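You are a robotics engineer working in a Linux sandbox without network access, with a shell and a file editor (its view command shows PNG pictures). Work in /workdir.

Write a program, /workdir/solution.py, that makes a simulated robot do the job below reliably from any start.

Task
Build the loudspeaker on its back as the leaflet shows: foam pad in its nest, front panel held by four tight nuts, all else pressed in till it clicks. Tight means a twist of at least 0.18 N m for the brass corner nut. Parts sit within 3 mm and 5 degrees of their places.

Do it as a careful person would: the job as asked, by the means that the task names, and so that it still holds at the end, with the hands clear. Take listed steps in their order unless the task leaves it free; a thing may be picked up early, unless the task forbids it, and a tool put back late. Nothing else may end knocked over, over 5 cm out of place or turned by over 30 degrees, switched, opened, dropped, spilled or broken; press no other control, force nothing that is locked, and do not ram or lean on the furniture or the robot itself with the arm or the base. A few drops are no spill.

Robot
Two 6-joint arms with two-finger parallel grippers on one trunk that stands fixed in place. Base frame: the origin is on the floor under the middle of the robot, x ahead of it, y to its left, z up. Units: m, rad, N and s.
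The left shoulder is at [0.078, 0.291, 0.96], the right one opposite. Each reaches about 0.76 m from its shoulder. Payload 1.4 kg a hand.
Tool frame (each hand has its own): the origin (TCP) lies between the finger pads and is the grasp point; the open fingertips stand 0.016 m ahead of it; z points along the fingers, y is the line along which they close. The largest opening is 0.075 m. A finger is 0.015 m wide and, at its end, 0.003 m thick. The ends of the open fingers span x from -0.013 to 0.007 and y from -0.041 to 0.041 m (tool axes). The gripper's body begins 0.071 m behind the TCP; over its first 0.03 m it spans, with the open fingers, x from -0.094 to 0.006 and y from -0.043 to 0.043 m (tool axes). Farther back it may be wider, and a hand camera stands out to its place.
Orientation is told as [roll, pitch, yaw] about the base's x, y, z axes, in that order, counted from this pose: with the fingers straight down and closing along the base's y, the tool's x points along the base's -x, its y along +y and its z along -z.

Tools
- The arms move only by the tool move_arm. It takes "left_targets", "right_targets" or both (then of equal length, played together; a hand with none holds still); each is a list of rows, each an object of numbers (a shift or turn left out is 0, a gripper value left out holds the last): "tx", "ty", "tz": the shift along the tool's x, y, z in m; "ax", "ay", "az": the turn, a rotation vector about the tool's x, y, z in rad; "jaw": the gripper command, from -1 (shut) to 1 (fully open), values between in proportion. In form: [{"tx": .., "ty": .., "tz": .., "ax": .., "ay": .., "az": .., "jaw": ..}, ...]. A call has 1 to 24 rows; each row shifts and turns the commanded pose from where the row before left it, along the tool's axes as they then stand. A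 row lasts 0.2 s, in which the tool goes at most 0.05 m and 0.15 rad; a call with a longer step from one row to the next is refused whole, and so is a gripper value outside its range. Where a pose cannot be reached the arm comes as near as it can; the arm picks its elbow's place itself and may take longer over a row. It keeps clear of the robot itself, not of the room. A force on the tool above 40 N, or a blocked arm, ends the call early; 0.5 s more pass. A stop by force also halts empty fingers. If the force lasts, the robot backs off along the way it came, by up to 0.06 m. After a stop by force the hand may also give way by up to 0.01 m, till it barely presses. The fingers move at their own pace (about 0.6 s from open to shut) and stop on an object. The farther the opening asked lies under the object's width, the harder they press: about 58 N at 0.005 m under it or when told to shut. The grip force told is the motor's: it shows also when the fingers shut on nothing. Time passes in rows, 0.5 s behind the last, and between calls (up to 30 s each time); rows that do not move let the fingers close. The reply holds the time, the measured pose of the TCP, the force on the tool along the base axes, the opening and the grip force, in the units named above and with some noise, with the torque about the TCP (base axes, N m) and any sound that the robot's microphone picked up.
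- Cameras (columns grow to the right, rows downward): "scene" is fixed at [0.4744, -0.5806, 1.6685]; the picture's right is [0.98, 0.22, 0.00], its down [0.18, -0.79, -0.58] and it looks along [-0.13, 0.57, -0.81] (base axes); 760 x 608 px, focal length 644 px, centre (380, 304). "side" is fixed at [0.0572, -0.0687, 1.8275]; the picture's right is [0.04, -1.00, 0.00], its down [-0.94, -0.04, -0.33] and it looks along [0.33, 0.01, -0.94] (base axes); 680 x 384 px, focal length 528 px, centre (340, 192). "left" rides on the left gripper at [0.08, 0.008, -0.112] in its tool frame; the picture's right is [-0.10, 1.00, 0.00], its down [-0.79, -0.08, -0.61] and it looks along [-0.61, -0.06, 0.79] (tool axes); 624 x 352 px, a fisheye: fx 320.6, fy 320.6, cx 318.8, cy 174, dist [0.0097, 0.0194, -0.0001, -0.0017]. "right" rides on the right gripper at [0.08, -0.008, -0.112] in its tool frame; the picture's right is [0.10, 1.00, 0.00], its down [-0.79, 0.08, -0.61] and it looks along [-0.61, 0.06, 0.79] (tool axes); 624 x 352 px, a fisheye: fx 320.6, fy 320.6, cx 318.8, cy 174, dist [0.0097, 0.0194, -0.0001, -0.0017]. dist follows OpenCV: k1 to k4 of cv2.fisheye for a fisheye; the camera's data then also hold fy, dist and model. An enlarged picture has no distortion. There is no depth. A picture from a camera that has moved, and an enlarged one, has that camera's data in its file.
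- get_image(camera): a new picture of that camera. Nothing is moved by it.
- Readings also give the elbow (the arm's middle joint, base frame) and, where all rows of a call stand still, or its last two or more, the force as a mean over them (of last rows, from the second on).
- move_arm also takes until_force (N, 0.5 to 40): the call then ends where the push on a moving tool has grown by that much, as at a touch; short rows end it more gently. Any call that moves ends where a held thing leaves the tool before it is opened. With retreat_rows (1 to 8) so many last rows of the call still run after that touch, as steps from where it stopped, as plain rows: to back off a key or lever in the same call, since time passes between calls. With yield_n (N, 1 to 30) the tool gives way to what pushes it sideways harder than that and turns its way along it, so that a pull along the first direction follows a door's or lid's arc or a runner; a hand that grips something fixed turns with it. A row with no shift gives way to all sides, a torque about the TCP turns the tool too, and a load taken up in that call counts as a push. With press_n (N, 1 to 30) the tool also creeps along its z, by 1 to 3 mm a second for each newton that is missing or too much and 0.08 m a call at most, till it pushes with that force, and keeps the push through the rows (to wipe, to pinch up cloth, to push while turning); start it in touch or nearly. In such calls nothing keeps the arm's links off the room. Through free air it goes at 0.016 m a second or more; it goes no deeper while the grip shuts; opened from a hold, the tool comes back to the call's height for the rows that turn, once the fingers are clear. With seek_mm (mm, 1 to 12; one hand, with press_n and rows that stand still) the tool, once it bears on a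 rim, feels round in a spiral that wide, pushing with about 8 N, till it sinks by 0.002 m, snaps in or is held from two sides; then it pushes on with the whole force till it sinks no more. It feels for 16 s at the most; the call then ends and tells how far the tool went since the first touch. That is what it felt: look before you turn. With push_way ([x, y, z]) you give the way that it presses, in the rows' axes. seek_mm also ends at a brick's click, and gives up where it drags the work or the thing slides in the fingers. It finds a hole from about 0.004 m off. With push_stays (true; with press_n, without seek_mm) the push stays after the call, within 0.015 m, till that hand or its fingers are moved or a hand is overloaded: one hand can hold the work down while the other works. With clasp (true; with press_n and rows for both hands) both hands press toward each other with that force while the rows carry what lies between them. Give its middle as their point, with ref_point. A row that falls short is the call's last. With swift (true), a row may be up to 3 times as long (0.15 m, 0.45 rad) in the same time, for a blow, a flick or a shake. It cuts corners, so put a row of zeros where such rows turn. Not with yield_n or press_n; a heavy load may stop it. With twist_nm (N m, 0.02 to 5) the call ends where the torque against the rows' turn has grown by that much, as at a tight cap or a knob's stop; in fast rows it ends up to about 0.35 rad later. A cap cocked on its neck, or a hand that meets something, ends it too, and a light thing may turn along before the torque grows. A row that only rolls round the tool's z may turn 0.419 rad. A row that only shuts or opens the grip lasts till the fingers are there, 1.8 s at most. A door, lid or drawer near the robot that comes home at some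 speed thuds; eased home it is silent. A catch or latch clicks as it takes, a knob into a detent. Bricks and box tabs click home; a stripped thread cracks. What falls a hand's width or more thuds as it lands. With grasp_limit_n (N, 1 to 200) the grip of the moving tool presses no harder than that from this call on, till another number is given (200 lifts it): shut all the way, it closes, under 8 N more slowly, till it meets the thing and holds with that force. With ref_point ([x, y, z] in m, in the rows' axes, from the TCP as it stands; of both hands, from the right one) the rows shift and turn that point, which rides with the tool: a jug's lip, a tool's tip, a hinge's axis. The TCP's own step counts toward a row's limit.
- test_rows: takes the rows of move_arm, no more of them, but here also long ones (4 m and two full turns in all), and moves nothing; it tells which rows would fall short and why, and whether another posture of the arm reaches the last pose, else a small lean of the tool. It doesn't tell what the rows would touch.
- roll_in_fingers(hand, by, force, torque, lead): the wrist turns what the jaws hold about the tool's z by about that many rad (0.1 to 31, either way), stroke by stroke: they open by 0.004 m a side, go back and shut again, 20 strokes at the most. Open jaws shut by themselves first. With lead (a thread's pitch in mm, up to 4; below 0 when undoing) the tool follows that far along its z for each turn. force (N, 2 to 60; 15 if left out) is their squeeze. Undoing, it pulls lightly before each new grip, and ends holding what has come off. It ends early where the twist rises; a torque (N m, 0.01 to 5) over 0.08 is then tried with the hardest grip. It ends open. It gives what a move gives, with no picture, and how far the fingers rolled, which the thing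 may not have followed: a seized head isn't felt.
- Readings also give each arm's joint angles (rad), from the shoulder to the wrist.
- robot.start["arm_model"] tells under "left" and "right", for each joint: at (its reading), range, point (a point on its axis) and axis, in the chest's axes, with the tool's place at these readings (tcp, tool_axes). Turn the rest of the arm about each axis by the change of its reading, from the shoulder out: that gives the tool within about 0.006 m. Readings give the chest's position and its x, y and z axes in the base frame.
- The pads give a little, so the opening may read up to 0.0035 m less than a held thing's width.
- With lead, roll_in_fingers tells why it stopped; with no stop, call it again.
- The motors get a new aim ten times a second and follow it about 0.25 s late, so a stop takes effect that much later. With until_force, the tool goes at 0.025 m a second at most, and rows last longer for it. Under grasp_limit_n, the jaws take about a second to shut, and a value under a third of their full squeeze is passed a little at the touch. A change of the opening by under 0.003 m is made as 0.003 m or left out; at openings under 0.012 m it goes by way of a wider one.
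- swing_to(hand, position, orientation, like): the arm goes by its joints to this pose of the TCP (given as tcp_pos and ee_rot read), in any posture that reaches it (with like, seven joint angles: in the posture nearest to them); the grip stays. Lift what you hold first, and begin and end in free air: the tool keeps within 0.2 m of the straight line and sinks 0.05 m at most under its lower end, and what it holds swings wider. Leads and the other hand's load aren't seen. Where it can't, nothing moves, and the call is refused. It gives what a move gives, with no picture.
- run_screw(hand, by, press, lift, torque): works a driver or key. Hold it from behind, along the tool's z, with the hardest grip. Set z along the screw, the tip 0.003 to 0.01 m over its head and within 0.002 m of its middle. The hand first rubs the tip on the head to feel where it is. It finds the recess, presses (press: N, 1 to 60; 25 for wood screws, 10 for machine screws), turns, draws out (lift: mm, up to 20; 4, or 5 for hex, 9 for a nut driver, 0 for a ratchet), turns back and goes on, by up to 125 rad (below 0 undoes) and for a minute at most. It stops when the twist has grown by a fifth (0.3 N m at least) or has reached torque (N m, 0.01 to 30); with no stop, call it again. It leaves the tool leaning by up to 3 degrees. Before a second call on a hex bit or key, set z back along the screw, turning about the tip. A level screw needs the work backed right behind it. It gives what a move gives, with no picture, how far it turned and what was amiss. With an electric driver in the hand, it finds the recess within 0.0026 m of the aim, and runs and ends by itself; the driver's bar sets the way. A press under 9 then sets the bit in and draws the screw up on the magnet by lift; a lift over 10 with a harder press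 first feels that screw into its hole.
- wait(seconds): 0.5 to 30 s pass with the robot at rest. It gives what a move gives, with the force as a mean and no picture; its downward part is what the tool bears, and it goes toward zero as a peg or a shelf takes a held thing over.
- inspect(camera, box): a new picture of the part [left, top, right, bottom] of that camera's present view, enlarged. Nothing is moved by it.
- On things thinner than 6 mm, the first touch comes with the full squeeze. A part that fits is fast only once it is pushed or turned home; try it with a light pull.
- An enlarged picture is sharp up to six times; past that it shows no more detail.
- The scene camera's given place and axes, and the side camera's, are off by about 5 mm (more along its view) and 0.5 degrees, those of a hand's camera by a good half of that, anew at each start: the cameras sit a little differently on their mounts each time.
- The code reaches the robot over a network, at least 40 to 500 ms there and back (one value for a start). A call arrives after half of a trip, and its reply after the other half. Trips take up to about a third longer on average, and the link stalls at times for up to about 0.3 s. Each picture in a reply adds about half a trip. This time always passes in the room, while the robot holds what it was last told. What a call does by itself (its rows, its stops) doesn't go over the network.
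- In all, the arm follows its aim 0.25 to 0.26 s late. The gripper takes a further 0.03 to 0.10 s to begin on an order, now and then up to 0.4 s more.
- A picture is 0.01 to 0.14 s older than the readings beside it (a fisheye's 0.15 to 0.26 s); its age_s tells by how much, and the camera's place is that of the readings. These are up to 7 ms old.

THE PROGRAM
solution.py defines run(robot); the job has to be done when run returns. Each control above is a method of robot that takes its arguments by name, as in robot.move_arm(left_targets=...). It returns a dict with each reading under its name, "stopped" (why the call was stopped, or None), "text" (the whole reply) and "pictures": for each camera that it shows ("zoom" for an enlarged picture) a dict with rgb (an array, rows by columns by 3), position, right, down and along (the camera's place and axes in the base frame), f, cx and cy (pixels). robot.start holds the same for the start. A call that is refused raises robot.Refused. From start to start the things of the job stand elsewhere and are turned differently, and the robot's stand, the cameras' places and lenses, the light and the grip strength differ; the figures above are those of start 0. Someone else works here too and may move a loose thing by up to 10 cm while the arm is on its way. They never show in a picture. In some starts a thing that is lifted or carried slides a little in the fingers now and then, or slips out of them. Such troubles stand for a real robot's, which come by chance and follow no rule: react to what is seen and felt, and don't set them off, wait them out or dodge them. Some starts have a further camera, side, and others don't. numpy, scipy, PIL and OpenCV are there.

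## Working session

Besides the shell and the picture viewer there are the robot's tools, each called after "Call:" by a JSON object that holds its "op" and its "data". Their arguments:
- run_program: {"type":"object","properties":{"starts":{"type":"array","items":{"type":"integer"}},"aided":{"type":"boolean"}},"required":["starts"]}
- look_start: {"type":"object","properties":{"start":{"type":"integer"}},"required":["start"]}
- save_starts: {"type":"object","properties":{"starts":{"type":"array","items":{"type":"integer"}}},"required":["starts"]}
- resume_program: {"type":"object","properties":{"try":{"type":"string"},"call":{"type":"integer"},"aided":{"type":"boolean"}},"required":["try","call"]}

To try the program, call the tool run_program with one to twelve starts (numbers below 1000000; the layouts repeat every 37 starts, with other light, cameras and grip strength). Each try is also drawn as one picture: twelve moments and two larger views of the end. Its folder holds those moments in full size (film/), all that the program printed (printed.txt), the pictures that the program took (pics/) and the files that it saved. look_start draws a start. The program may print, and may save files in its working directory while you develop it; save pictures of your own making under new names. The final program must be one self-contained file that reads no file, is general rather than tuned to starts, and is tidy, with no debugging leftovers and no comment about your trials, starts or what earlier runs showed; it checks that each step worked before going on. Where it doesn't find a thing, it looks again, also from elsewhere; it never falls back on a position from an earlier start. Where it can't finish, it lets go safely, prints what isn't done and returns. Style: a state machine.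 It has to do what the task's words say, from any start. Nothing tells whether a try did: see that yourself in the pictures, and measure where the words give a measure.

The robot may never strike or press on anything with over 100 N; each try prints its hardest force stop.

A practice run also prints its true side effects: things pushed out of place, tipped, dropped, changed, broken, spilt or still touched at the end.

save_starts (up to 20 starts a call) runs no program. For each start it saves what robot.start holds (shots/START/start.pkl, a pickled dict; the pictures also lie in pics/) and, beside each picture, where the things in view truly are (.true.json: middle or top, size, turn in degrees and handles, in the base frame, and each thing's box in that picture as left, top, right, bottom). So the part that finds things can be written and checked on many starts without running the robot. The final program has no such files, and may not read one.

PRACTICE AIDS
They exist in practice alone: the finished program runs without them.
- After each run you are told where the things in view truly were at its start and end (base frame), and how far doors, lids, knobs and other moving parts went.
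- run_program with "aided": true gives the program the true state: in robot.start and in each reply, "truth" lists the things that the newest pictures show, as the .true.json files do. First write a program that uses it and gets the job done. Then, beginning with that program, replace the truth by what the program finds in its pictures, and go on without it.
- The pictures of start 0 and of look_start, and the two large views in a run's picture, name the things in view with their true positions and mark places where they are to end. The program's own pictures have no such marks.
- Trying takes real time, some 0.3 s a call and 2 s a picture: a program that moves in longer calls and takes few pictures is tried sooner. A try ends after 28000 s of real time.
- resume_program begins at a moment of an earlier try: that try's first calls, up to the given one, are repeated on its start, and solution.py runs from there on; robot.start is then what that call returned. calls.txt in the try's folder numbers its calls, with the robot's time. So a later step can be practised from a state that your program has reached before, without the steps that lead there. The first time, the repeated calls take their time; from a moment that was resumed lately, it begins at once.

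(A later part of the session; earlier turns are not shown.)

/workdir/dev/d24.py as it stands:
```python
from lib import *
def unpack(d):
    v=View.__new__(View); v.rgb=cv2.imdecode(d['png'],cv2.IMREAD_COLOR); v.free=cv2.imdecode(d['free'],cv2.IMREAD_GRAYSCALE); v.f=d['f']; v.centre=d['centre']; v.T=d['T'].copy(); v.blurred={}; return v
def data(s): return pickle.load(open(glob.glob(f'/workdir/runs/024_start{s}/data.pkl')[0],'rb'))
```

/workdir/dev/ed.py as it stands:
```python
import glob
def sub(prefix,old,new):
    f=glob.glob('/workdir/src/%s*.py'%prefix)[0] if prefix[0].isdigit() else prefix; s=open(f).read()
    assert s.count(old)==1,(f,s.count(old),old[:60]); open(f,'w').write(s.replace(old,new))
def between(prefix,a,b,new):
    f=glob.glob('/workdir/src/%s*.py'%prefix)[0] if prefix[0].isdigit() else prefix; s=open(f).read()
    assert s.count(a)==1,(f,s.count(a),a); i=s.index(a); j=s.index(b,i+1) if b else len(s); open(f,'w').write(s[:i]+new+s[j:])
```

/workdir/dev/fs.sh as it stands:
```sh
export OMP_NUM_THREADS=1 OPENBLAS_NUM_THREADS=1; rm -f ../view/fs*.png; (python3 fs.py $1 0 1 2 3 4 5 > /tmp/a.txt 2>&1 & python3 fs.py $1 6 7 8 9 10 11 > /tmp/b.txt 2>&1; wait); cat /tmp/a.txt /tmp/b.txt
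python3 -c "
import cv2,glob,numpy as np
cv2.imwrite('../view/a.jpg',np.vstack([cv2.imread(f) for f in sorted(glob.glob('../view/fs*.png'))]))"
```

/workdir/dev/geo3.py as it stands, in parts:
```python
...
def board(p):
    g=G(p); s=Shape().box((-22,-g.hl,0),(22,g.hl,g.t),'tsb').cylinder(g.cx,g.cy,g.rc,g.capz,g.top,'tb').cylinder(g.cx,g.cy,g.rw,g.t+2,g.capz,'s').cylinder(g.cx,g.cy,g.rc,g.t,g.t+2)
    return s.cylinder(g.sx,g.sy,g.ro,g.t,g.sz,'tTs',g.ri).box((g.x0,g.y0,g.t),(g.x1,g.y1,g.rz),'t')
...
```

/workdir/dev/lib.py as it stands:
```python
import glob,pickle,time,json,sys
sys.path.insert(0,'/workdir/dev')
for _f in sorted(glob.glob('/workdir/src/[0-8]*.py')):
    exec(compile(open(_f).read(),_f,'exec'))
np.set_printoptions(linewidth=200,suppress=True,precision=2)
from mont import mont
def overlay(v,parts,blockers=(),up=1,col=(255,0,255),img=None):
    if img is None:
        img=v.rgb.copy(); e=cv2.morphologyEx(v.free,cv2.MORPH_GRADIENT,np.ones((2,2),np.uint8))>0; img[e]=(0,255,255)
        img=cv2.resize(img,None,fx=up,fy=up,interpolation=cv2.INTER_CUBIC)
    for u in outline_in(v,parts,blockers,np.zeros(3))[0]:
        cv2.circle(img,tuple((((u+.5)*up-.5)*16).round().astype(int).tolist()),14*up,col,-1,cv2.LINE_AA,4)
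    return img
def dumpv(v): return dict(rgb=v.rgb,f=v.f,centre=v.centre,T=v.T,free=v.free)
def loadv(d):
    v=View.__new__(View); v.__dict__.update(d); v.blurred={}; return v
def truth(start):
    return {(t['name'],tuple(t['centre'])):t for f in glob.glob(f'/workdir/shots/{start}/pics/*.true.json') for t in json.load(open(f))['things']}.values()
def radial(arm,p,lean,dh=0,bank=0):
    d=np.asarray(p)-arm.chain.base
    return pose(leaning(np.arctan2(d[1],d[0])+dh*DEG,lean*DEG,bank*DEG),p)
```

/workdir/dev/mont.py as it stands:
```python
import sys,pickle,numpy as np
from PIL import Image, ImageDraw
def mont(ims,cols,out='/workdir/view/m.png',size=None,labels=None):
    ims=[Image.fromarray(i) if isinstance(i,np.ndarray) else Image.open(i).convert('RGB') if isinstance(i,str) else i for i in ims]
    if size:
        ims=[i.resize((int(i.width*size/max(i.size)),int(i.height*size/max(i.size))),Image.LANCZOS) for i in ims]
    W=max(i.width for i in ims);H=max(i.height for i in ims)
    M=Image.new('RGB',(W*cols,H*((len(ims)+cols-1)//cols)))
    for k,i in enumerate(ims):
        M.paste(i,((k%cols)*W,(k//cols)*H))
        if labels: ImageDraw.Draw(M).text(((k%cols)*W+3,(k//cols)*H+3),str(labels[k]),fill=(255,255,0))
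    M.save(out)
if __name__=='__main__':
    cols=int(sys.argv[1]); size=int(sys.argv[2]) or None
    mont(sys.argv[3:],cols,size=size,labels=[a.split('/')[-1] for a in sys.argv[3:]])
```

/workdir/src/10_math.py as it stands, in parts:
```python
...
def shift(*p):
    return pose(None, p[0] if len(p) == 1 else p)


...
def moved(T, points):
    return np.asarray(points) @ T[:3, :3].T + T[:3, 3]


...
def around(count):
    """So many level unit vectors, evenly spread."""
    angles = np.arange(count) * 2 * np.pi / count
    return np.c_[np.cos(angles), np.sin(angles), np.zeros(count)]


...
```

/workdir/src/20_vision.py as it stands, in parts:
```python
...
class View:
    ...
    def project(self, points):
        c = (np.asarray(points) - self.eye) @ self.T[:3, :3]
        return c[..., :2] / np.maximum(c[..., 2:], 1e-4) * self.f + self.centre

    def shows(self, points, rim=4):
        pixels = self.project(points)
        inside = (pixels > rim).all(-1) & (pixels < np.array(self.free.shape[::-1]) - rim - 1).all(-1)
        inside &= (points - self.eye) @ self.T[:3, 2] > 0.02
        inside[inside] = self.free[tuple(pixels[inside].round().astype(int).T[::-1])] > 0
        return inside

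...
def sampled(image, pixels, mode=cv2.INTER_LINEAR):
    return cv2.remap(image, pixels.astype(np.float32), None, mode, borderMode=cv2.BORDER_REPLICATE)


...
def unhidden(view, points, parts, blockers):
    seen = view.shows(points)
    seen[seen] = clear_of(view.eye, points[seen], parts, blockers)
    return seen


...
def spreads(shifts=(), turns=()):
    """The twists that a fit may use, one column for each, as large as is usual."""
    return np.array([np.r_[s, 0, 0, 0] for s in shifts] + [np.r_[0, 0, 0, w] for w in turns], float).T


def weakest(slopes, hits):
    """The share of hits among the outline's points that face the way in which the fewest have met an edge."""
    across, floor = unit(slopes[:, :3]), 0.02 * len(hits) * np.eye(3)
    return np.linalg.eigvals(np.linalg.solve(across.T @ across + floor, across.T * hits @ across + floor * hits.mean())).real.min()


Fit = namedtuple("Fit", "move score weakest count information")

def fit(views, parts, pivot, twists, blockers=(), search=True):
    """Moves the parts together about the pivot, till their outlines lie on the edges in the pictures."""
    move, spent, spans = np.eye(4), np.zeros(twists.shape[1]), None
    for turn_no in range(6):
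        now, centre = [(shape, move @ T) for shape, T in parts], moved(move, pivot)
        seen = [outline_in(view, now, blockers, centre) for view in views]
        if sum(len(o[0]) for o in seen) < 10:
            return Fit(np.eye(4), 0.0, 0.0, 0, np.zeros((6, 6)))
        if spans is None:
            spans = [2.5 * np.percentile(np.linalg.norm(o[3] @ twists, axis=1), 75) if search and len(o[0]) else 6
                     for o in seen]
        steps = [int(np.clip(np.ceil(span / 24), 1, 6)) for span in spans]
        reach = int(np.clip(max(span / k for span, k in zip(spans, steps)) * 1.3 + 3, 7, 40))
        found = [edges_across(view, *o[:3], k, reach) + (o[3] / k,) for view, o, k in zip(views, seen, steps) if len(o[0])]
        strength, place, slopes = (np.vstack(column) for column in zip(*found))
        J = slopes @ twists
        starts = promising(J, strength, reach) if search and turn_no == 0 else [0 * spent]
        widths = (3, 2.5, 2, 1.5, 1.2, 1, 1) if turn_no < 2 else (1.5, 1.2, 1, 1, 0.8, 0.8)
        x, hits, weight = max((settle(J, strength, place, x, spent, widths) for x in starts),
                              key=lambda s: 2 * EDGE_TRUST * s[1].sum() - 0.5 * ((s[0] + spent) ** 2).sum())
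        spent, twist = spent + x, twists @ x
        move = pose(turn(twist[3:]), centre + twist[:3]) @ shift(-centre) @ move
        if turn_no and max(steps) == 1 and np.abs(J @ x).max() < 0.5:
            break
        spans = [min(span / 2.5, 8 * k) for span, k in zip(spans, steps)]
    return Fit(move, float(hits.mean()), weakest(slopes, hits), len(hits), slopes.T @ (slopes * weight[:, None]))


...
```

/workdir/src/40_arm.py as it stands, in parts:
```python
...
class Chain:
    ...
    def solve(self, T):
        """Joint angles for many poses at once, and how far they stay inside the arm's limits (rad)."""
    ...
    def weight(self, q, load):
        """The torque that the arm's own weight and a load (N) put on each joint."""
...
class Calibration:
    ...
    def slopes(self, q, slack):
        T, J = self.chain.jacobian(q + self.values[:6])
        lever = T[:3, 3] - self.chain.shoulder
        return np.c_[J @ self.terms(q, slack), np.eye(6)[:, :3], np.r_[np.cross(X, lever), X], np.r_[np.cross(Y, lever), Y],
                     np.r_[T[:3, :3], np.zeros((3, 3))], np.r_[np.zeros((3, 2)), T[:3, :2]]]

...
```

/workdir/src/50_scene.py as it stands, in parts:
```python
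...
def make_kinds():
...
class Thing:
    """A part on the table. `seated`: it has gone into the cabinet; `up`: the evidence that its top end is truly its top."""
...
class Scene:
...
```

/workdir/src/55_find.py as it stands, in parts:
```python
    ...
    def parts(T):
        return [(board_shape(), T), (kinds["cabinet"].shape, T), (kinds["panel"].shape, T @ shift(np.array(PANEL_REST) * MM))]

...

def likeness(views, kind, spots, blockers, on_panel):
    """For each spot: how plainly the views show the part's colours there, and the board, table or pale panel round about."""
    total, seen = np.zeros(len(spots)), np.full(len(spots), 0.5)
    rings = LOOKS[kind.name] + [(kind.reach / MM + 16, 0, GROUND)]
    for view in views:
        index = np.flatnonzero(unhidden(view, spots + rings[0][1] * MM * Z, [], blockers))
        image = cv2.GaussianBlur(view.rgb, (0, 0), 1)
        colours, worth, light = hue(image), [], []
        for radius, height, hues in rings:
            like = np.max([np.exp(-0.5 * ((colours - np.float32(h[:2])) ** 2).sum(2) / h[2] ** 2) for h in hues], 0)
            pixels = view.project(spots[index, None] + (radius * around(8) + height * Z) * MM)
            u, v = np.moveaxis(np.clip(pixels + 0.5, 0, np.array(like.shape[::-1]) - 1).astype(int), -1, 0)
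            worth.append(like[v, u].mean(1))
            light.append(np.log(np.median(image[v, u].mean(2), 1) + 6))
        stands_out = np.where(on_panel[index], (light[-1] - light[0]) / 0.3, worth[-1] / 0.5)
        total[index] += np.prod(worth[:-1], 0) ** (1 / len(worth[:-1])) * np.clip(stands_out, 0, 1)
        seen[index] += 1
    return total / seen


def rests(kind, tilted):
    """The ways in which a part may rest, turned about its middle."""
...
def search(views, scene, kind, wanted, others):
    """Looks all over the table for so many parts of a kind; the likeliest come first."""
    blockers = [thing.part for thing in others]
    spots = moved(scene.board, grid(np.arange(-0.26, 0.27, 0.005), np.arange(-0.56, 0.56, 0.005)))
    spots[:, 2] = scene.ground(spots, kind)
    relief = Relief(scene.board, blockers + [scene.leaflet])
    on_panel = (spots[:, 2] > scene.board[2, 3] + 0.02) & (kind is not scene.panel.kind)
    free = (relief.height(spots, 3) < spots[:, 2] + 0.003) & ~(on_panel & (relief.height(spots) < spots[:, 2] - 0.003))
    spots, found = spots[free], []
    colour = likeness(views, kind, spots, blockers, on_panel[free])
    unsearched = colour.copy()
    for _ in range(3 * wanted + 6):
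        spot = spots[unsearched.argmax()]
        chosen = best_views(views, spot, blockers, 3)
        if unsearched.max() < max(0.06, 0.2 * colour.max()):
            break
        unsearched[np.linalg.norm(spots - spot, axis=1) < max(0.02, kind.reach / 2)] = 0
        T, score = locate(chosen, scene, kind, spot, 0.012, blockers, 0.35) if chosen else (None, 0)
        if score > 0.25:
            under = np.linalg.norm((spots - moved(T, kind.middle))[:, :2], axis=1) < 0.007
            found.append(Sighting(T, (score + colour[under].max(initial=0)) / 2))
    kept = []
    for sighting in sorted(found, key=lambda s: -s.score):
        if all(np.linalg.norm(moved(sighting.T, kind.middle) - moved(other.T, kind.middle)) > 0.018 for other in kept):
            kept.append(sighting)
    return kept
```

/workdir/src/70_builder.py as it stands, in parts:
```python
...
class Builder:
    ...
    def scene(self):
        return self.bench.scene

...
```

```bash
cd /workdir/dev; ls -d ../runs/024_*| tr '\n' ' '; bash fs.sh cdh 2>&1 | tail -14; du -sh ../runs; df -h /workdir | tail -1
```

```text
../runs/024_start0 ../runs/024_start1 ../runs/024_start10 ../runs/024_start11 ../runs/024_start2 ../runs/024_start3 ../runs/024_start4 ../runs/024_start5 ../runs/024_start6 ../runs/024_start7 ../runs/024_start8 ../runs/024_start9 0 | 19 | woof 0.71/- | ring 0.59/- | foam 0.73/0.54 | cros 0.58/0.29 | twee 0.57/- | tube 0.60,0.60/0.32 | capa 0.73/0.21 | nut 0.66,0.65,0.64,0.63/0.45 | 32s
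1 | 18 | woof 0.68/- | ring 0.66/- | foam 0.80/0.59 | cros 0.51/0.26 | twee 0.76/- | tube 0.69,0.65/- | capa 0.71/0.42 | nut 0.66,0.65,0.55,0.41(106!)/- | 33s
2 | 18 | woof 0.69/- | ring 0.77/- | foam 0.78/0.52 | cros 0.59/0.27 | twee 0.63/- | tube 0.72,0.27(500!)/- | capa 0.73/0.41 | nut 0.65,0.64,0.38(78!)/- | 34s
3 | 23 | woof 0.70/- | ring 0.68/- | foam 0.70/0.57 | cros 0.56/0.25 | twee 0.74/0.31 | tube 0.67,0.63/- | capa 0.66/0.19 | nut 0.72,0.71,0.71,0.66/- | 36s
4 | 23 | woof 0.51/- | ring 0.49/- | foam 0.62/0.42 | cros 0.33/0.19 | twee 0.45/- | tube 0.44,0.17(300!)/0.17 | capa 0.41/0.25 | nut 0.62,0.59,0.57,0.55/0.38 | 42s
5 | 23 | woof 0.83/- | ring 0.77/- | foam 0.79/0.46 | cros 0.53/0.29 | twee 0.75/- | tube 0.70,0.64/- | capa 0.71/0.20 | nut 0.75,0.73,0.72,0.62/- | 30s
6 | 18 | woof 0.68/- | ring 0.71/- | foam 0.61/- | cros 0.51/0.28 | twee 0.73/- | tube 0.56,0.38/0.27 | capa 0.71/0.40 | nut 0.73,0.71,0.69/- | 35s
7 | 18 | woof 0.55/0.27 | ring 0.62/- | foam 0.73/0.43 | cros 0.55/- | twee 0.62(9!)/- | tube 0.64,0.59/- | capa 0.65/0.39 | nut 0.57(11!),0.52(14!),0.51(12!),0.51(9!)/0.37 | 34s
8 | 18 | woof 0.73/- | ring 0.74/- | foam 0.78/0.45 | cros 0.53/0.34 | twee 0.73(12!)/0.44 | tube 0.64,0.60/- | capa 0.69/0.39 | nut 0.74,0.69,0.67,0.60/0.37 | 31s
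9 | 16 | woof 0.66/- | ring 0.71/- | foam 0.74/- | cros 0.49/- | twee 0.56/0.32 | tube 0.71,0.66/- | capa 0.68/0.47 | nut 0.70,0.67,0.67,0.64/0.42 | 34s
10 | 18 | woof 0.70/- | ring 0.77/- | foam 0.77/0.56 | cros 0.49/- | twee 0.56/- | tube 0.59,0.50/0.23 | capa 0.69/0.40 | nut 0.75,0.69,0.68,0.50/0.15 | 32s
11 | 14 | woof 0.73/- | ring 0.62/- | foam 0.72/0.51 | cros 0.46/- | twee 0.72/- | tube 0.68,0.56/- | capa 0.47/0.31 | nut 0.65,0.61,0.58,0.54/- | 31s
4.1G	../runs
/dev/vda        252G  5.6G   76G   7% /
```

View /workdir/view/a.jpg

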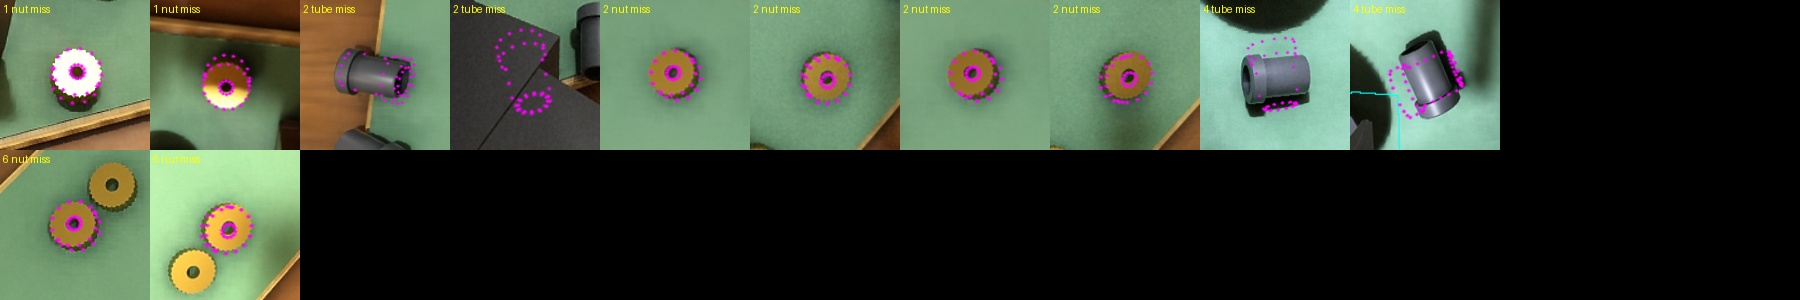

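```bash
cd /workdir/dev; export OMP_NUM_THREADS=1 OPENBLAS_NUM_THREADS=1
cat > fd.py <<'E'
from d24 import *
import lib
K=make_kinds()
def setup(s,mode='cdh'):
    D=data(s); W=D['W']; S=Scene(K,W); S.things=[Thing(K['cabinet'],W),Thing(K['panel'],W@shift(0,.178,.014))]; V=[]
    for cam in('scene','side'):
        if cam=='side' and 'd' not in mode or cam=='scene' and 'c' not in mode: continue
        T=[unpack(d) for d in D['views'] if d['tag']==cam+'tile']
        if not T: continue
        f=fit(T,S.parts(),W[:3,3],spreads(np.eye(3)*.01,np.eye(3)*.01))
        if f.score>.5:
            for v in T: v.T=inv(f.move)@v.T; v.blurred={}
            V+=T
    if 'h' in mode: V+=[unpack(d) for d in D['views'] if d['tag']=='cal' and d['ok']]
    return D,S,V
if __name__=='__main__':
  ol=lib.locate; olk=lib.likeness
  for a in sys.argv[1:]:
    s,n=a.split(':'); D,S,V=setup(int(s)); k=K[n]
    S.things+=[Thing(K[m],T) for m,T in D['things'] if m not in(n,'nut','cabinet','panel','capacitor')]
    tr=[moved(T,k.middle) for m,T in D['things'] if m==n]
    def lk(views,kind,spots,*a):
        c=olk(views,kind,spots,*a); print(s,n,'max %.2f'%c.max(),['%.2f'%c[np.linalg.norm((spots-p)[:,:2],axis=1)<.007].max(initial=-1) for p in tr]); return c
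    def lo(views,scene,kind,spot,*a):
        r=ol(views,scene,kind,spot,*a); d=[np.linalg.norm((p-spot)[:2])*1000 for p in tr]
        e=min(np.linalg.norm(moved(r.T,k.middle)-p) for p in tr)*1000 if r.T is not None else -1
        print('  %d:%.0f->%.0f %.2f'%(np.argmin(d),min(d),e,r.score),[int(v.f) for v in views],end=''); return r
    lib.locate=lo; lib.likeness=lk
    search(V,S,k,len(tr),S.things); print()
E
python3 fd.py 2:nut 1:nut 6:nut 2:tube 4:tube
```

```text
2 nut max 0.65 ['0.51', '0.59', '0.65', '0.57']
  2:1->1 0.20 [1731, 404, 1041]  1:2->1 0.69 [1731, 404, 404]  3:1->2 0.21 [1731, 404, 1041]  0:488->489 0.02 [404, 404, 404]  0:438->428 0.12 [404, 404, 404]  0:463->466 0.03 [404, 404, 404]  0:429->416 0.03 [404, 404, 404]  0:431->432 0.06 [404, 404, 404]  0:524->524 0.06 [404, 404, 404]  0:559->542 0.07 [404]  0:5->1 0.79 [1731, 404, 404]  0:457->459 0.08 [404, 404, 404]  0:478->465 0.06 [404, 2189]  0:484->486 0.07 [404, 404, 404]  1:80->78 0.26 [1731, 404, 404]  0:469->452 0.10 [404]  0:447->438 0.03 [404, 404, 404]  3:79->79 0.24 [1731, 404, 1041]
1 nut max 0.72 ['0.52', '0.57', '0.72', '0.58']
  2:3->1 0.59 [2715, 404, 1277]  0:427->426 0.03 [404, 404, 404]  3:1->4 0.52 [2715, 404, 404]  0:427->413 0.07 [1683, 404, 404]  0:488->505 0.01 [404, 404]  1:4->2 0.72 [2715, 404, 404]  3:79->80 0.22 [2715, 404, 404]  0:424->420 0.03 [404, 404, 404]  0:475->470 0.04 [1683, 404, 404]  0:448->450 0.02 [1683, 404, 404]  2:106->106 0.25 [2715, 404, 404]  0:164->162 0.14 [2604, 404, 404]  0:467->469 0.02 [404, 404]  0:472->477 0.02 [1683, 404, 404]  0:480->496 0.02 [404, 404, 404]  0:535->527 0.01 [2501, 1683]  0:454->457 0.04 [1683, 404, 404]  0:435->423 0.07 [1683, 404, 404]
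6 nut max 0.68 ['0.68', '0.67', '0.68', '0.54']
  0:5->1 0.78 [2395, 404, 404]  2:4->5 0.70 [2188, 404, 404]  1:4->1 0.76 [2188, 404, 404]  0:439->440 0.08 [404, 404, 404]  0:432->430 0.04 [404, 404, 404]  0:481->478 0.07 [404, 404, 404]  0:440->423 0.03 [2155, 404, 404]  0:467->463 0.11 [404, 404, 404]  0:436->424 0.05 [2631, 2155, 404]  0:453->444 0.04 [404, 404, 404]  0:457->446 0.17 [404, 404, 404]  0:488->499 0.02 [404, 404, 2155]  0:502->519 0.09 [404, 404]  0:467->478 0.02 [404, 404, 404]  0:175->188 0.07 [2631, 1761, 404]  0:521->519 0.05 [404, 2155, 404]  0:237->234 0.22 [2395, 404, 404]  0:456->458 0.03 [2631, 2155, 404]
2 tube max 0.73 ['0.47', '0.73']
  1:5->2 0.70 [1731, 1041]  0:13->13 0.21 [1731, 1041]  0:496->493 0.14 [1731, 404, 404]  1:17->2 0.70 [1731, 1041]  0:8->17 0.22 [1731, 1041]  1:23->27 0.25 [1731, 1041]  0:265->266 0.13 [404, 1731, 1041]  0:23->25 0.18 [1731, 1041]  1:468->477 0.17 [1717, 404]  1:496->500 0.28 [1717, 404, 404]  1:544->543 0.17 [1731, 404, 2189]  1:310->308 0.13 [1731, 404, 1538]
4 tube max 0.39 ['0.24', '0.25']
  1:307->311 0.13 [1948, 404, 4403]  0:280->284 0.31 [404, 1948, 404]  1:332->344 0.16 [1911, 404, 404]  0:301->300 0.33 [1948, 404, 404]  0:259->263 0.32 [404]  0:193->183 0.24 [3751]  1:256->261 0.16 [1948, 404, 404]  0:174->190 0.34 [404, 404]  1:350->351 0.22 [1911, 404, 404]  0:197->207 0.16 [1948, 404, 404]  1:4->1 0.63 [1980, 404, 404]
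```

```bash
cd /workdir/dev; export OMP_NUM_THREADS=1 OPENBLAS_NUM_THREADS=1
python3 - <<'E'
from ed import *
between('20','def weakest(slopes, hits):','Fit = namedtuple','''def weakest(normals, hits):
    """The share of hits among the outline's points that face the way in which the fewest have met an edge."""
    floor = 0.02 * len(hits) * np.eye(2)
    return np.linalg.eigvals(np.linalg.solve(normals.T @ normals + floor, normals.T * hits @ normals + floor * hits.mean())).real.min()


''')
sub('20','''    return Fit(move, float(hits.mean()), weakest(slopes, hits), len(hits), slopes.T @ (slopes * weight[:, None]))''',
'''    each = zip(seen, np.split(hits, np.cumsum([len(o[0]) for o in seen])))
    balanced = sum(weakest(o[2], some) * len(some) for o, some in each if len(some)) / len(hits)
    return Fit(move, float(hits.mean()), balanced, len(hits), slopes.T @ (slopes * weight[:, None]))''')
sub('55','''< max(0.02, kind.reach / 2)] = 0''','''< max(0.014, kind.reach / 2)] = 0''')
sub('55','''            under = np.linalg.norm((spots - moved(T, kind.middle))[:, :2], axis=1) < 0.007
            found.append(Sighting(T, (score + colour[under].max(initial=0)) / 2))''','''            off = np.linalg.norm((spots - moved(T, kind.middle))[:, :2], axis=1)
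            unsearched[off < kind.size] = 0
            found.append(Sighting(T, (score + colour[off < 0.007].max(initial=0)) / 2))''')
E
python3 fd.py 2:nut 2:tube 4:tube | cut -c1-700;  bash fs.sh cdh 2>&1 | tail -14
```

```text
2 nut max 0.65 ['0.51', '0.59', '0.65', '0.57']
  2:1->1 0.44 [1731, 404, 1041]  1:2->1 0.69 [1731, 404, 404]  3:1->2 0.41 [1731, 404, 1041]  0:488->489 0.02 [404, 404, 404]  0:438->428 0.12 [404, 404, 404]  0:477->474 0.04 [404, 404]  0:437->426 0.03 [404, 404, 404]  0:463->469 0.03 [404, 404, 404]  0:429->416 0.03 [404, 404, 404]  0:495->497 0.03 [404, 404, 404]  0:450->434 0.18 [404, 404, 404]  0:431->441 0.06 [404, 404, 404]  0:428->426 0.07 [404, 404, 404]  0:524->524 0.08 [404, 404, 404]  0:470->471 0.02 [404, 404, 404]  0:488->496 0.03 [404, 404, 404]  0:453->444 0.07 [404, 404, 404]  0:559->542 0.07 [404]
2 tube max 0.73 ['0.47', '0.73']
  1:5->2 0.70 [1731, 1041]  0:13->4 0.36 [1731, 1041]  0:496->493 0.17 [1731, 404, 404]  1:23->30 0.26 [1731, 1041]  0:265->266 0.20 [404, 1731, 1041]  1:468->483 0.17 [1717, 404]  0:28->17 0.13 [1731, 1041, 404]  1:496->500 0.28 [1717, 404, 404]  1:544->543 0.16 [1731, 404, 2189]  0:512->518 0.23 [404, 404, 1731]  1:310->308 0.14 [1731, 404, 1538]  1:613->622 0.06 [404]
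4 tube max 0.39 ['0.24', '0.25']
  1:307->321 0.18 [1948, 404, 4403]  0:280->283 0.29 [404, 1948, 404]  1:332->344 0.15 [1911, 404, 404]  0:301->300 0.36 [1948, 404, 404]  0:259->263 0.32 [404]  0:193->183 0.24 [3751]  1:256->255 0.16 [1948, 404, 404]  0:174->190 0.34 [404, 404]  0:202->189 0.41 [3751]  1:350->351 0.21 [1911, 404, 404]  0:197->207 0.17 [1948, 404, 404]
0 | 19 | woof 0.70/- | ring 0.59/0.26 | foam 0.73/0.36 | cros 0.55/0.27 | twee 0.57/- | tube 0.60,0.60/0.14 | capa 0.73/0.21 | nut 0.66,0.65,0.64,0.63/0.44 | 41s
1 | 18 | woof 0.68/- | ring 0.66/0.31 | foam 0.80/0.51 | cros 0.51/- | twee 0.76/- | tube 0.69,0.65/0.22 | capa 0.72/0.44 | nut 0.66,0.65,0.55,0.41(106!)/- | 39s
2 | 18 | woof 0.69/- | ring 0.77/- | foam 0.78/0.27 | cros 0.59/0.33 | twee 0.63/- | tube 0.72,0.41/0.33 | capa 0.73/0.54 | nut 0.64,0.54,0.49/- | 34s
3 | 23 | woof 0.70/- | ring 0.68/- | foam 0.70/0.22 | cros 0.56/0.25 | twee 0.74/0.31 | tube 0.67,0.63/- | capa 0.66/0.19 | nut 0.72,0.71,0.71,0.66/- | 37s
4 | 23 | woof 0.51/- | ring 0.49/0.33 | foam 0.62/0.30 | cros 0.33/- | twee 0.45/- | tube 0.34(189!),0.18(300!)/0.17 | capa 0.41/0.24 | nut 0.62,0.59,0.57,0.55/0.38 | 38s
5 | 23 | woof 0.77/- | ring 0.77/- | foam 0.79/- | cros 0.53/- | twee 0.75/0.33 | tube 0.70,0.64/0.14 | capa 0.71/0.20 | nut 0.75,0.73,0.72,0.62/- | 36s
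6 | 18 | woof 0.68/- | ring 0.71/- | foam 0.47(18!)/0.41 | cros 0.51/0.28 | twee 0.73/- | tube 0.55,0.38/0.21 | capa 0.71/0.39 | nut 0.73,0.71,0.69/- | 41s
7 | 18 | woof 0.55/0.27 | ring 0.62/0.26 | foam 0.73/- | cros 0.55/- | twee 0.62(9!)/- | tube 0.64,0.55(7!)/0.16 | capa 0.65/0.39 | nut 0.59(9!),0.59(12!),0.58(11!),0.52(14!)/- | 39s
8 | 18 | woof 0.68/- | ring 0.74/- | foam 0.78/0.40 | cros 0.53/0.27 | twee 0.65/- | tube 0.64,0.60/- | capa 0.69/0.39 | nut 0.74,0.69,0.67,0.60/0.37 | 32s
9 | 16 | woof 0.65/- | ring 0.71/- | foam 0.73/0.38 | cros 0.49/0.20 | twee 0.56/0.33 | tube 0.71,0.66/0.31 | capa 0.71/0.47 | nut 0.70,0.67,0.67,0.64/0.42 | 33s
10 | 18 | woof 0.70/- | ring 0.77/- | foam 0.77/- | cros 0.47/- | twee 0.56/- | tube 0.49,0.44(7!)/- | capa 0.69/0.14 | nut 0.75,0.69,0.68,0.50/0.15 | 36s
11 | 14 | woof 0.73/- | ring 0.62/- | foam 0.72/0.23 | cros 0.39(17!)/- | twee 0.72/- | tube 0.67,0.56/0.16 | capa 0.48/0.31 | nut 0.65,0.61,0.60,0.58/- | 34s
```

```bash
cd /workdir/dev; export OMP_NUM_THREADS=1 OPENBLAS_NUM_THREADS=1
python3 - <<'E'
from ed import *
sub('55','''def likeness(views, kind, spots, blockers, on_panel):''','''def likeness(views, kind, spots, blockers, on_board, on_panel):''')
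sub('55','''        colours, worth, light = hue(image), [], []
''','''        colours, worth, light = hue(image), [], []
        if on_board[index].sum() > 200:
            cast = np.median(sampled(colours, view.project(spots[index[on_board[index]]])[None])[0], 0) - GROUND[0][:2]
            colours -= np.clip(cast, -0.2, 0.2)
''')
sub('55','''        stands_out = np.where(on_panel[index], (light[-1] - light[0]) / 0.3, worth[-1] / 0.5)
        total[index] += np.prod(worth[:-1], 0) ** (1 / len(worth[:-1])) * np.clip(stands_out, 0, 1)''','''        stands_out = np.where(on_panel[index], np.clip((light[-1] - light[0]) / 0.5, 0, 0.6), np.minimum(worth[-1] / 0.5, 1))
        total[index] += np.prod(worth[:-1], 0) ** (1 / len(worth[:-1])) * stands_out''')
sub('55','''    colour = likeness(views, kind, spots, blockers, on_panel[free])''','''    colour = likeness(views, kind, spots, blockers, np.abs(spots[:, 2] - scene.board[2, 3]) < 0.001, on_panel[free])''')
E
bash fs.sh cdh 2>&1 | tail -14
```

```text
0 | 19 | woof 0.64/- | ring 0.56/0.40 | foam 0.82/- | cros 0.54/0.26 | twee 0.54/0.30 | tube 0.63,0.63/0.14 | capa 0.74/0.22 | nut 0.68,0.66,0.66,0.61/0.44 | 35s
1 | 18 | woof 0.63/- | ring 0.61/0.30 | foam 0.79/0.49 | cros 0.53/0.28 | twee 0.75/- | tube 0.68,0.64/0.26 | capa 0.72/0.43 | nut 0.67/- | 35s
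2 | 18 | woof 0.56/- | ring 0.58/- | foam 0.77/0.27 | cros 0.57/0.32 | twee 0.64/- | tube 0.62,0.40/0.27 | capa 0.73/0.53 | nut 0.64,0.54,0.49/- | 37s
3 | 23 | woof 0.59/- | ring 0.67/0.29 | foam 0.73/0.23 | cros 0.57/0.24 | twee 0.70/0.31 | tube 0.65,0.65/- | capa 0.66/0.19 | nut 0.71,0.71,0.70,0.65/- | 41s
4 | 23 | woof 0.59/- | ring 0.48/0.24 | foam 0.65/- | cros 0.37/0.24 | twee 0.60/0.32 | tube 0.68,0.60/- | capa 0.46/0.18 | nut 0.72,0.71,0.66,0.60/0.46 | 39s
5 | 23 | woof 0.68/- | ring 0.75/0.23 | foam 0.77/- | cros 0.53/0.29 | twee 0.71/- | tube 0.71,0.64/- | capa 0.71/0.21 | nut 0.75,0.74,0.73/- | 41s
6 | 18 | woof 0.63/- | ring 0.68/- | foam 0.59(18!)/0.54 | cros 0.52/0.28 | twee 0.77/- | tube 0.57,0.41/0.21 | capa 0.71/0.39 | nut 0.74,0.72,0.69,0.63/- | 36s
7 | 18 | woof 0.49/0.20 | ring 0.60/0.27 | foam 0.65/0.32 | cros 0.53/- | twee 0.64(9!)/- | tube 0.65,0.60/- | capa 0.66/0.40 | nut 0.59(11!),0.57(12!),0.57(9!),0.51(14!)/- | 31s
8 | 18 | woof 0.58/- | ring 0.72/0.24 | foam 0.74/- | cros 0.52/0.27 | twee 0.68/- | tube 0.67,0.63/- | capa 0.69/0.40 | nut 0.73,0.69,0.67/- | 36s
9 | 16 | woof 0.68/- | ring 0.65/- | foam 0.63/0.39 | cros 0.54/0.22 | twee 0.67/0.33 | tube 0.72,0.71/0.32 | capa 0.69/0.21 | nut 0.71,0.69,0.69,0.68/- | 38s
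10 | 18 | woof 0.66/- | ring 0.75/0.28 | foam 0.58(17!)/0.53 | cros 0.48/- | twee 0.58/- | tube 0.50(7!),0.49/0.17 | capa 0.69/0.40 | nut 0.77,0.71,0.67,0.52/- | 36s
11 | 14 | woof 0.60/- | ring 0.58/- | foam 0.69/- | cros 0.39(17!)/- | twee 0.73/- | tube 0.67,0.55/0.17 | capa 0.48/0.30 | nut 0.65,0.61,0.61,0.58/0.33 | 38s
```

```bash
cd /workdir/dev; export OMP_NUM_THREADS=1 OPENBLAS_NUM_THREADS=1
cat > fe.py <<'E'
from fd import *
ims=[]
for a in sys.argv[1:]:
    s,n=a.split(':'); D,S,V=setup(int(s)); k=K[n]
    S.things+=[Thing(K[m],T) for m,T in D['things'] if m not in(n,'nut','cabinet','panel','capacitor')]
    olk=lib.likeness
    class E(Exception): pass
    def lk(views,kind,spots,*a):
        c=olk(views,kind,spots,*a); im=np.zeros((108,226),np.uint8); ij=((moved(inv(S.board),spots)[:,:2]+[.26,.56])/.005+.5).astype(int); im[107-ij[:,0],225-ij[:,1]]=20+c*300 if c.max()<.78 else 20+c*230
        ims.append(cv2.resize(im,None,fx=2.5,fy=2.5,interpolation=0)); 
        print(s,[np.round(np.median(sampled(hue(v.rgb),v.project(spots[a[1]&v.shows(spots)])[None])[0],0),2).tolist() for v in views[::4] if (a[1]&v.shows(spots)).sum()>200]); raise E
    lib.likeness=lk
    try: search(V,S,k,4,S.things)
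    except E: pass
    lib.likeness=olk
cv2.imwrite('../view/a.png',np.vstack([np.hstack(ims[:2]),np.hstack(ims[2:4])]))
E
python3 fe.py 1:nut 2:nut 5:nut 8:nut
```

```text
1 [[-0.23000000417232513, -0.25999999046325684], [-0.25, -0.27000001072883606], [-0.2199999988079071, -0.25999999046325684], [0.5400000214576721, -0.5899999737739563], [-0.23000000417232513, -0.30000001192092896]]
2 [[-0.27000001072883606, -0.23999999463558197], [0.03999999910593033, -0.2199999988079071], [-0.2800000011920929, -0.23999999463558197], [0.47999998927116394, -0.4699999988079071], [-0.28999999165534973, -0.27000001072883606]]
5 [[-0.2800000011920929, -0.2199999988079071], [-0.25999999046325684, -0.25], [-0.25999999046325684, -0.23999999463558197], [-0.2800000011920929, -0.23999999463558197], [-0.17000000178813934, -0.33000001311302185], [0.36000001430511475, -0.44999998807907104]]
8 [[-0.3100000023841858, -0.2199999988079071], [-0.20999999344348907, -0.25], [-0.23000000417232513, -0.25], [-0.1599999964237213, -0.3499999940395355], [-0.2800000011920929, -0.25]]
```

View /workdir/view/a.png

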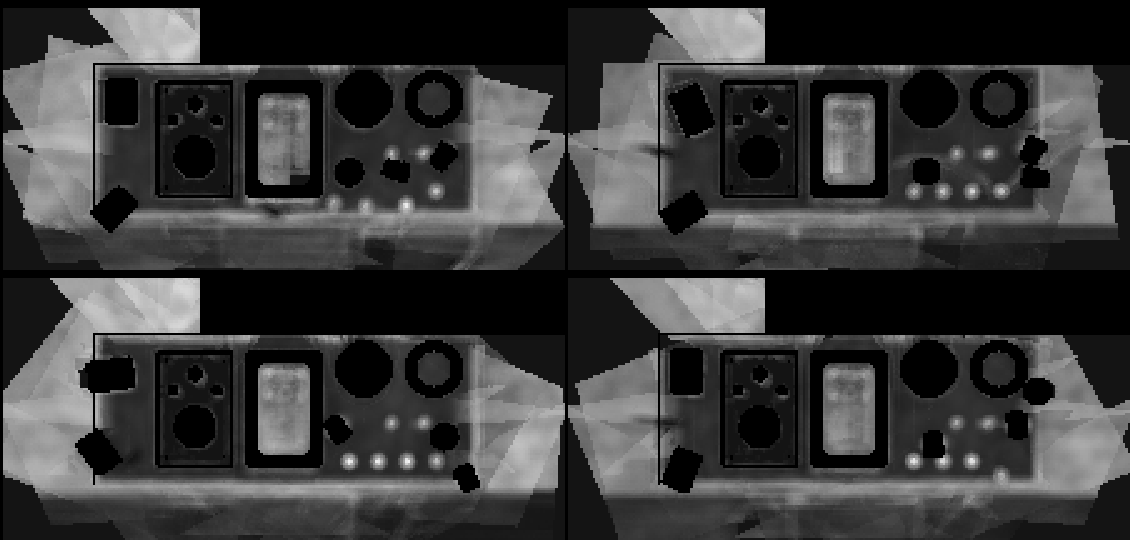

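```bash
cd /workdir/dev; export OMP_NUM_THREADS=1 OPENBLAS_NUM_THREADS=1
python3 - <<'E'
from ed import *
between('55','def likeness(','def rests(','''def likeness(views, kind, spots, blockers, on_board, on_panel):
    """For each spot: how plainly the views show the part's colours there, and the board, table or pale panel round about."""
    total, seen, rings = np.zeros(len(spots)), np.full(len(spots), 0.5), LOOKS[kind.name]
    for view in views:
        index = np.flatnonzero(unhidden(view, spots + rings[0][1] * MM * Z, [], blockers))
        image = cv2.GaussianBlur(view.rgb, (0, 0), 1)
        colours, light = hue(image), np.log(image.mean(2) + 6)
        if on_board[index].sum() > 200:
            cast = np.median(sampled(colours, view.project(spots[index[on_board[index]]])[None])[0], 0) - GROUND[0][:2]
            colours -= cast * (np.abs(cast).max() < 0.22)

        def like(hues):
            return np.max([np.exp(-0.5 * ((colours - np.float32(h[:2])) ** 2).sum(2) / h[2] ** 2) for h in hues], 0)

        def ring(radius, height):
            pixels = view.project(spots[index, None] + (radius * around(8) + height * Z) * MM)
            return tuple(np.moveaxis(np.clip(pixels[..., ::-1] + 0.5, 0, np.array(light.shape) - 1).astype(int), -1, 0))

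        likes, inner, outer = [like(hues) for _, _, hues in rings], ring(*rings[0][:2]), ring(kind.reach / MM + 16, 0)
        own = np.prod([some[ring(*r[:2])].mean(1) for some, r in zip(likes, rings)], 0) ** (1 / len(rings))
        darker = np.clip((np.median(light[outer], 1) - np.median(light[inner], 1)) / 0.5, 0, 0.6)
        apart = np.maximum(own - 0.7 * np.median(likes[0][outer], 1), 0) * np.minimum(like(GROUND)[outer].mean(1) / 0.5, 1)
        total[index] += np.where(on_panel[index], own * darker, apart)
        seen[index] += 1
    return total / seen


''')
E
bash fs.sh cdh 2>&1 | tail -14
```

```text
0 | 19 | woof 0.66/- | ring 0.56/0.26 | foam 0.82/0.55 | cros 0.54/0.26 | twee 0.54/0.29 | tube 0.63,0.63/0.14 | capa 0.74/0.22 | nut 0.65,0.63,0.61,0.58/0.41 | 43s
1 | 18 | woof 0.67/- | ring 0.61/0.30 | foam 0.79/0.47 | cros 0.53/0.26 | twee 0.75/- | tube 0.68,0.64/0.25 | capa 0.71/0.43 | nut 0.62,0.60,0.60,0.53/0.39 | 44s
2 | 18 | woof 0.66/- | ring 0.58/- | foam 0.77/0.26 | cros 0.56/0.30 | twee 0.63/0.34 | tube 0.62,0.38/0.27 | capa 0.72/0.53 | nut 0.62,0.60,0.51,0.44/0.37 | 43s
3 | 23 | woof 0.66/- | ring 0.67/0.30 | foam 0.73/- | cros 0.55/0.22 | twee 0.70/0.30 | tube 0.65,0.64/- | capa 0.65/0.19 | nut 0.69,0.67,0.67,0.63/0.36 | 40s
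4 | 23 | woof 0.61/- | ring 0.48/0.26 | foam 0.65/- | cros 0.34/0.22 | twee 0.60/0.32 | tube 0.67,0.59/0.28 | capa 0.45/0.18 | nut 0.69,0.68,0.63,0.57/0.43 | 40s
5 | 23 | woof 0.72/- | ring 0.75/0.26 | foam 0.77/- | cros 0.53/0.28 | twee 0.71/- | tube 0.71,0.64/0.24 | capa 0.70/0.21 | nut 0.73,0.71,0.70,0.59/0.39 | 38s
6 | 18 | woof 0.68/- | ring 0.68/- | foam 0.59(18!)/0.54 | cros 0.50/0.26 | twee 0.77/- | tube 0.57,0.40/- | capa 0.71/0.39 | nut 0.71,0.70,0.64,0.58/0.49 | 46s
7 | 18 | woof 0.53/0.26 | ring 0.60/0.32 | foam 0.65/- | cros 0.52/- | twee 0.63(9!)/- | tube 0.65,0.60/0.36 | capa 0.65/0.40 | nut 0.55(11!),0.54(12!),0.54(9!),0.48(14!)/0.34 | 39s
8 | 18 | woof 0.65/- | ring 0.72/0.23 | foam 0.74/0.37 | cros 0.51/0.24 | twee 0.68/- | tube 0.67,0.63/- | capa 0.69/0.40 | nut 0.70,0.66,0.64,0.55/- | 39s
9 | 16 | woof 0.68/- | ring 0.65/0.21 | foam 0.62/0.27 | cros 0.54/0.20 | twee 0.67/0.33 | tube 0.72,0.71/0.32 | capa 0.69/0.21 | nut 0.68,0.66,0.66,0.65/0.38 | 38s
10 | 18 | woof 0.69/- | ring 0.75/0.27 | foam 0.58(17!)/0.53 | cros 0.48/- | twee 0.58/- | tube 0.50(7!),0.49/0.32 | capa 0.70/0.40 | nut 0.74,0.68,0.63,0.46/0.42 | 38s
11 | 14 | woof 0.73/- | ring 0.58/- | foam 0.69/0.23 | cros 0.38(17!)/- | twee 0.73/- | tube 0.66,0.51/0.17 | capa 0.48/0.30 | nut 0.60,0.57,0.55,0.52/0.27 | 37s
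```

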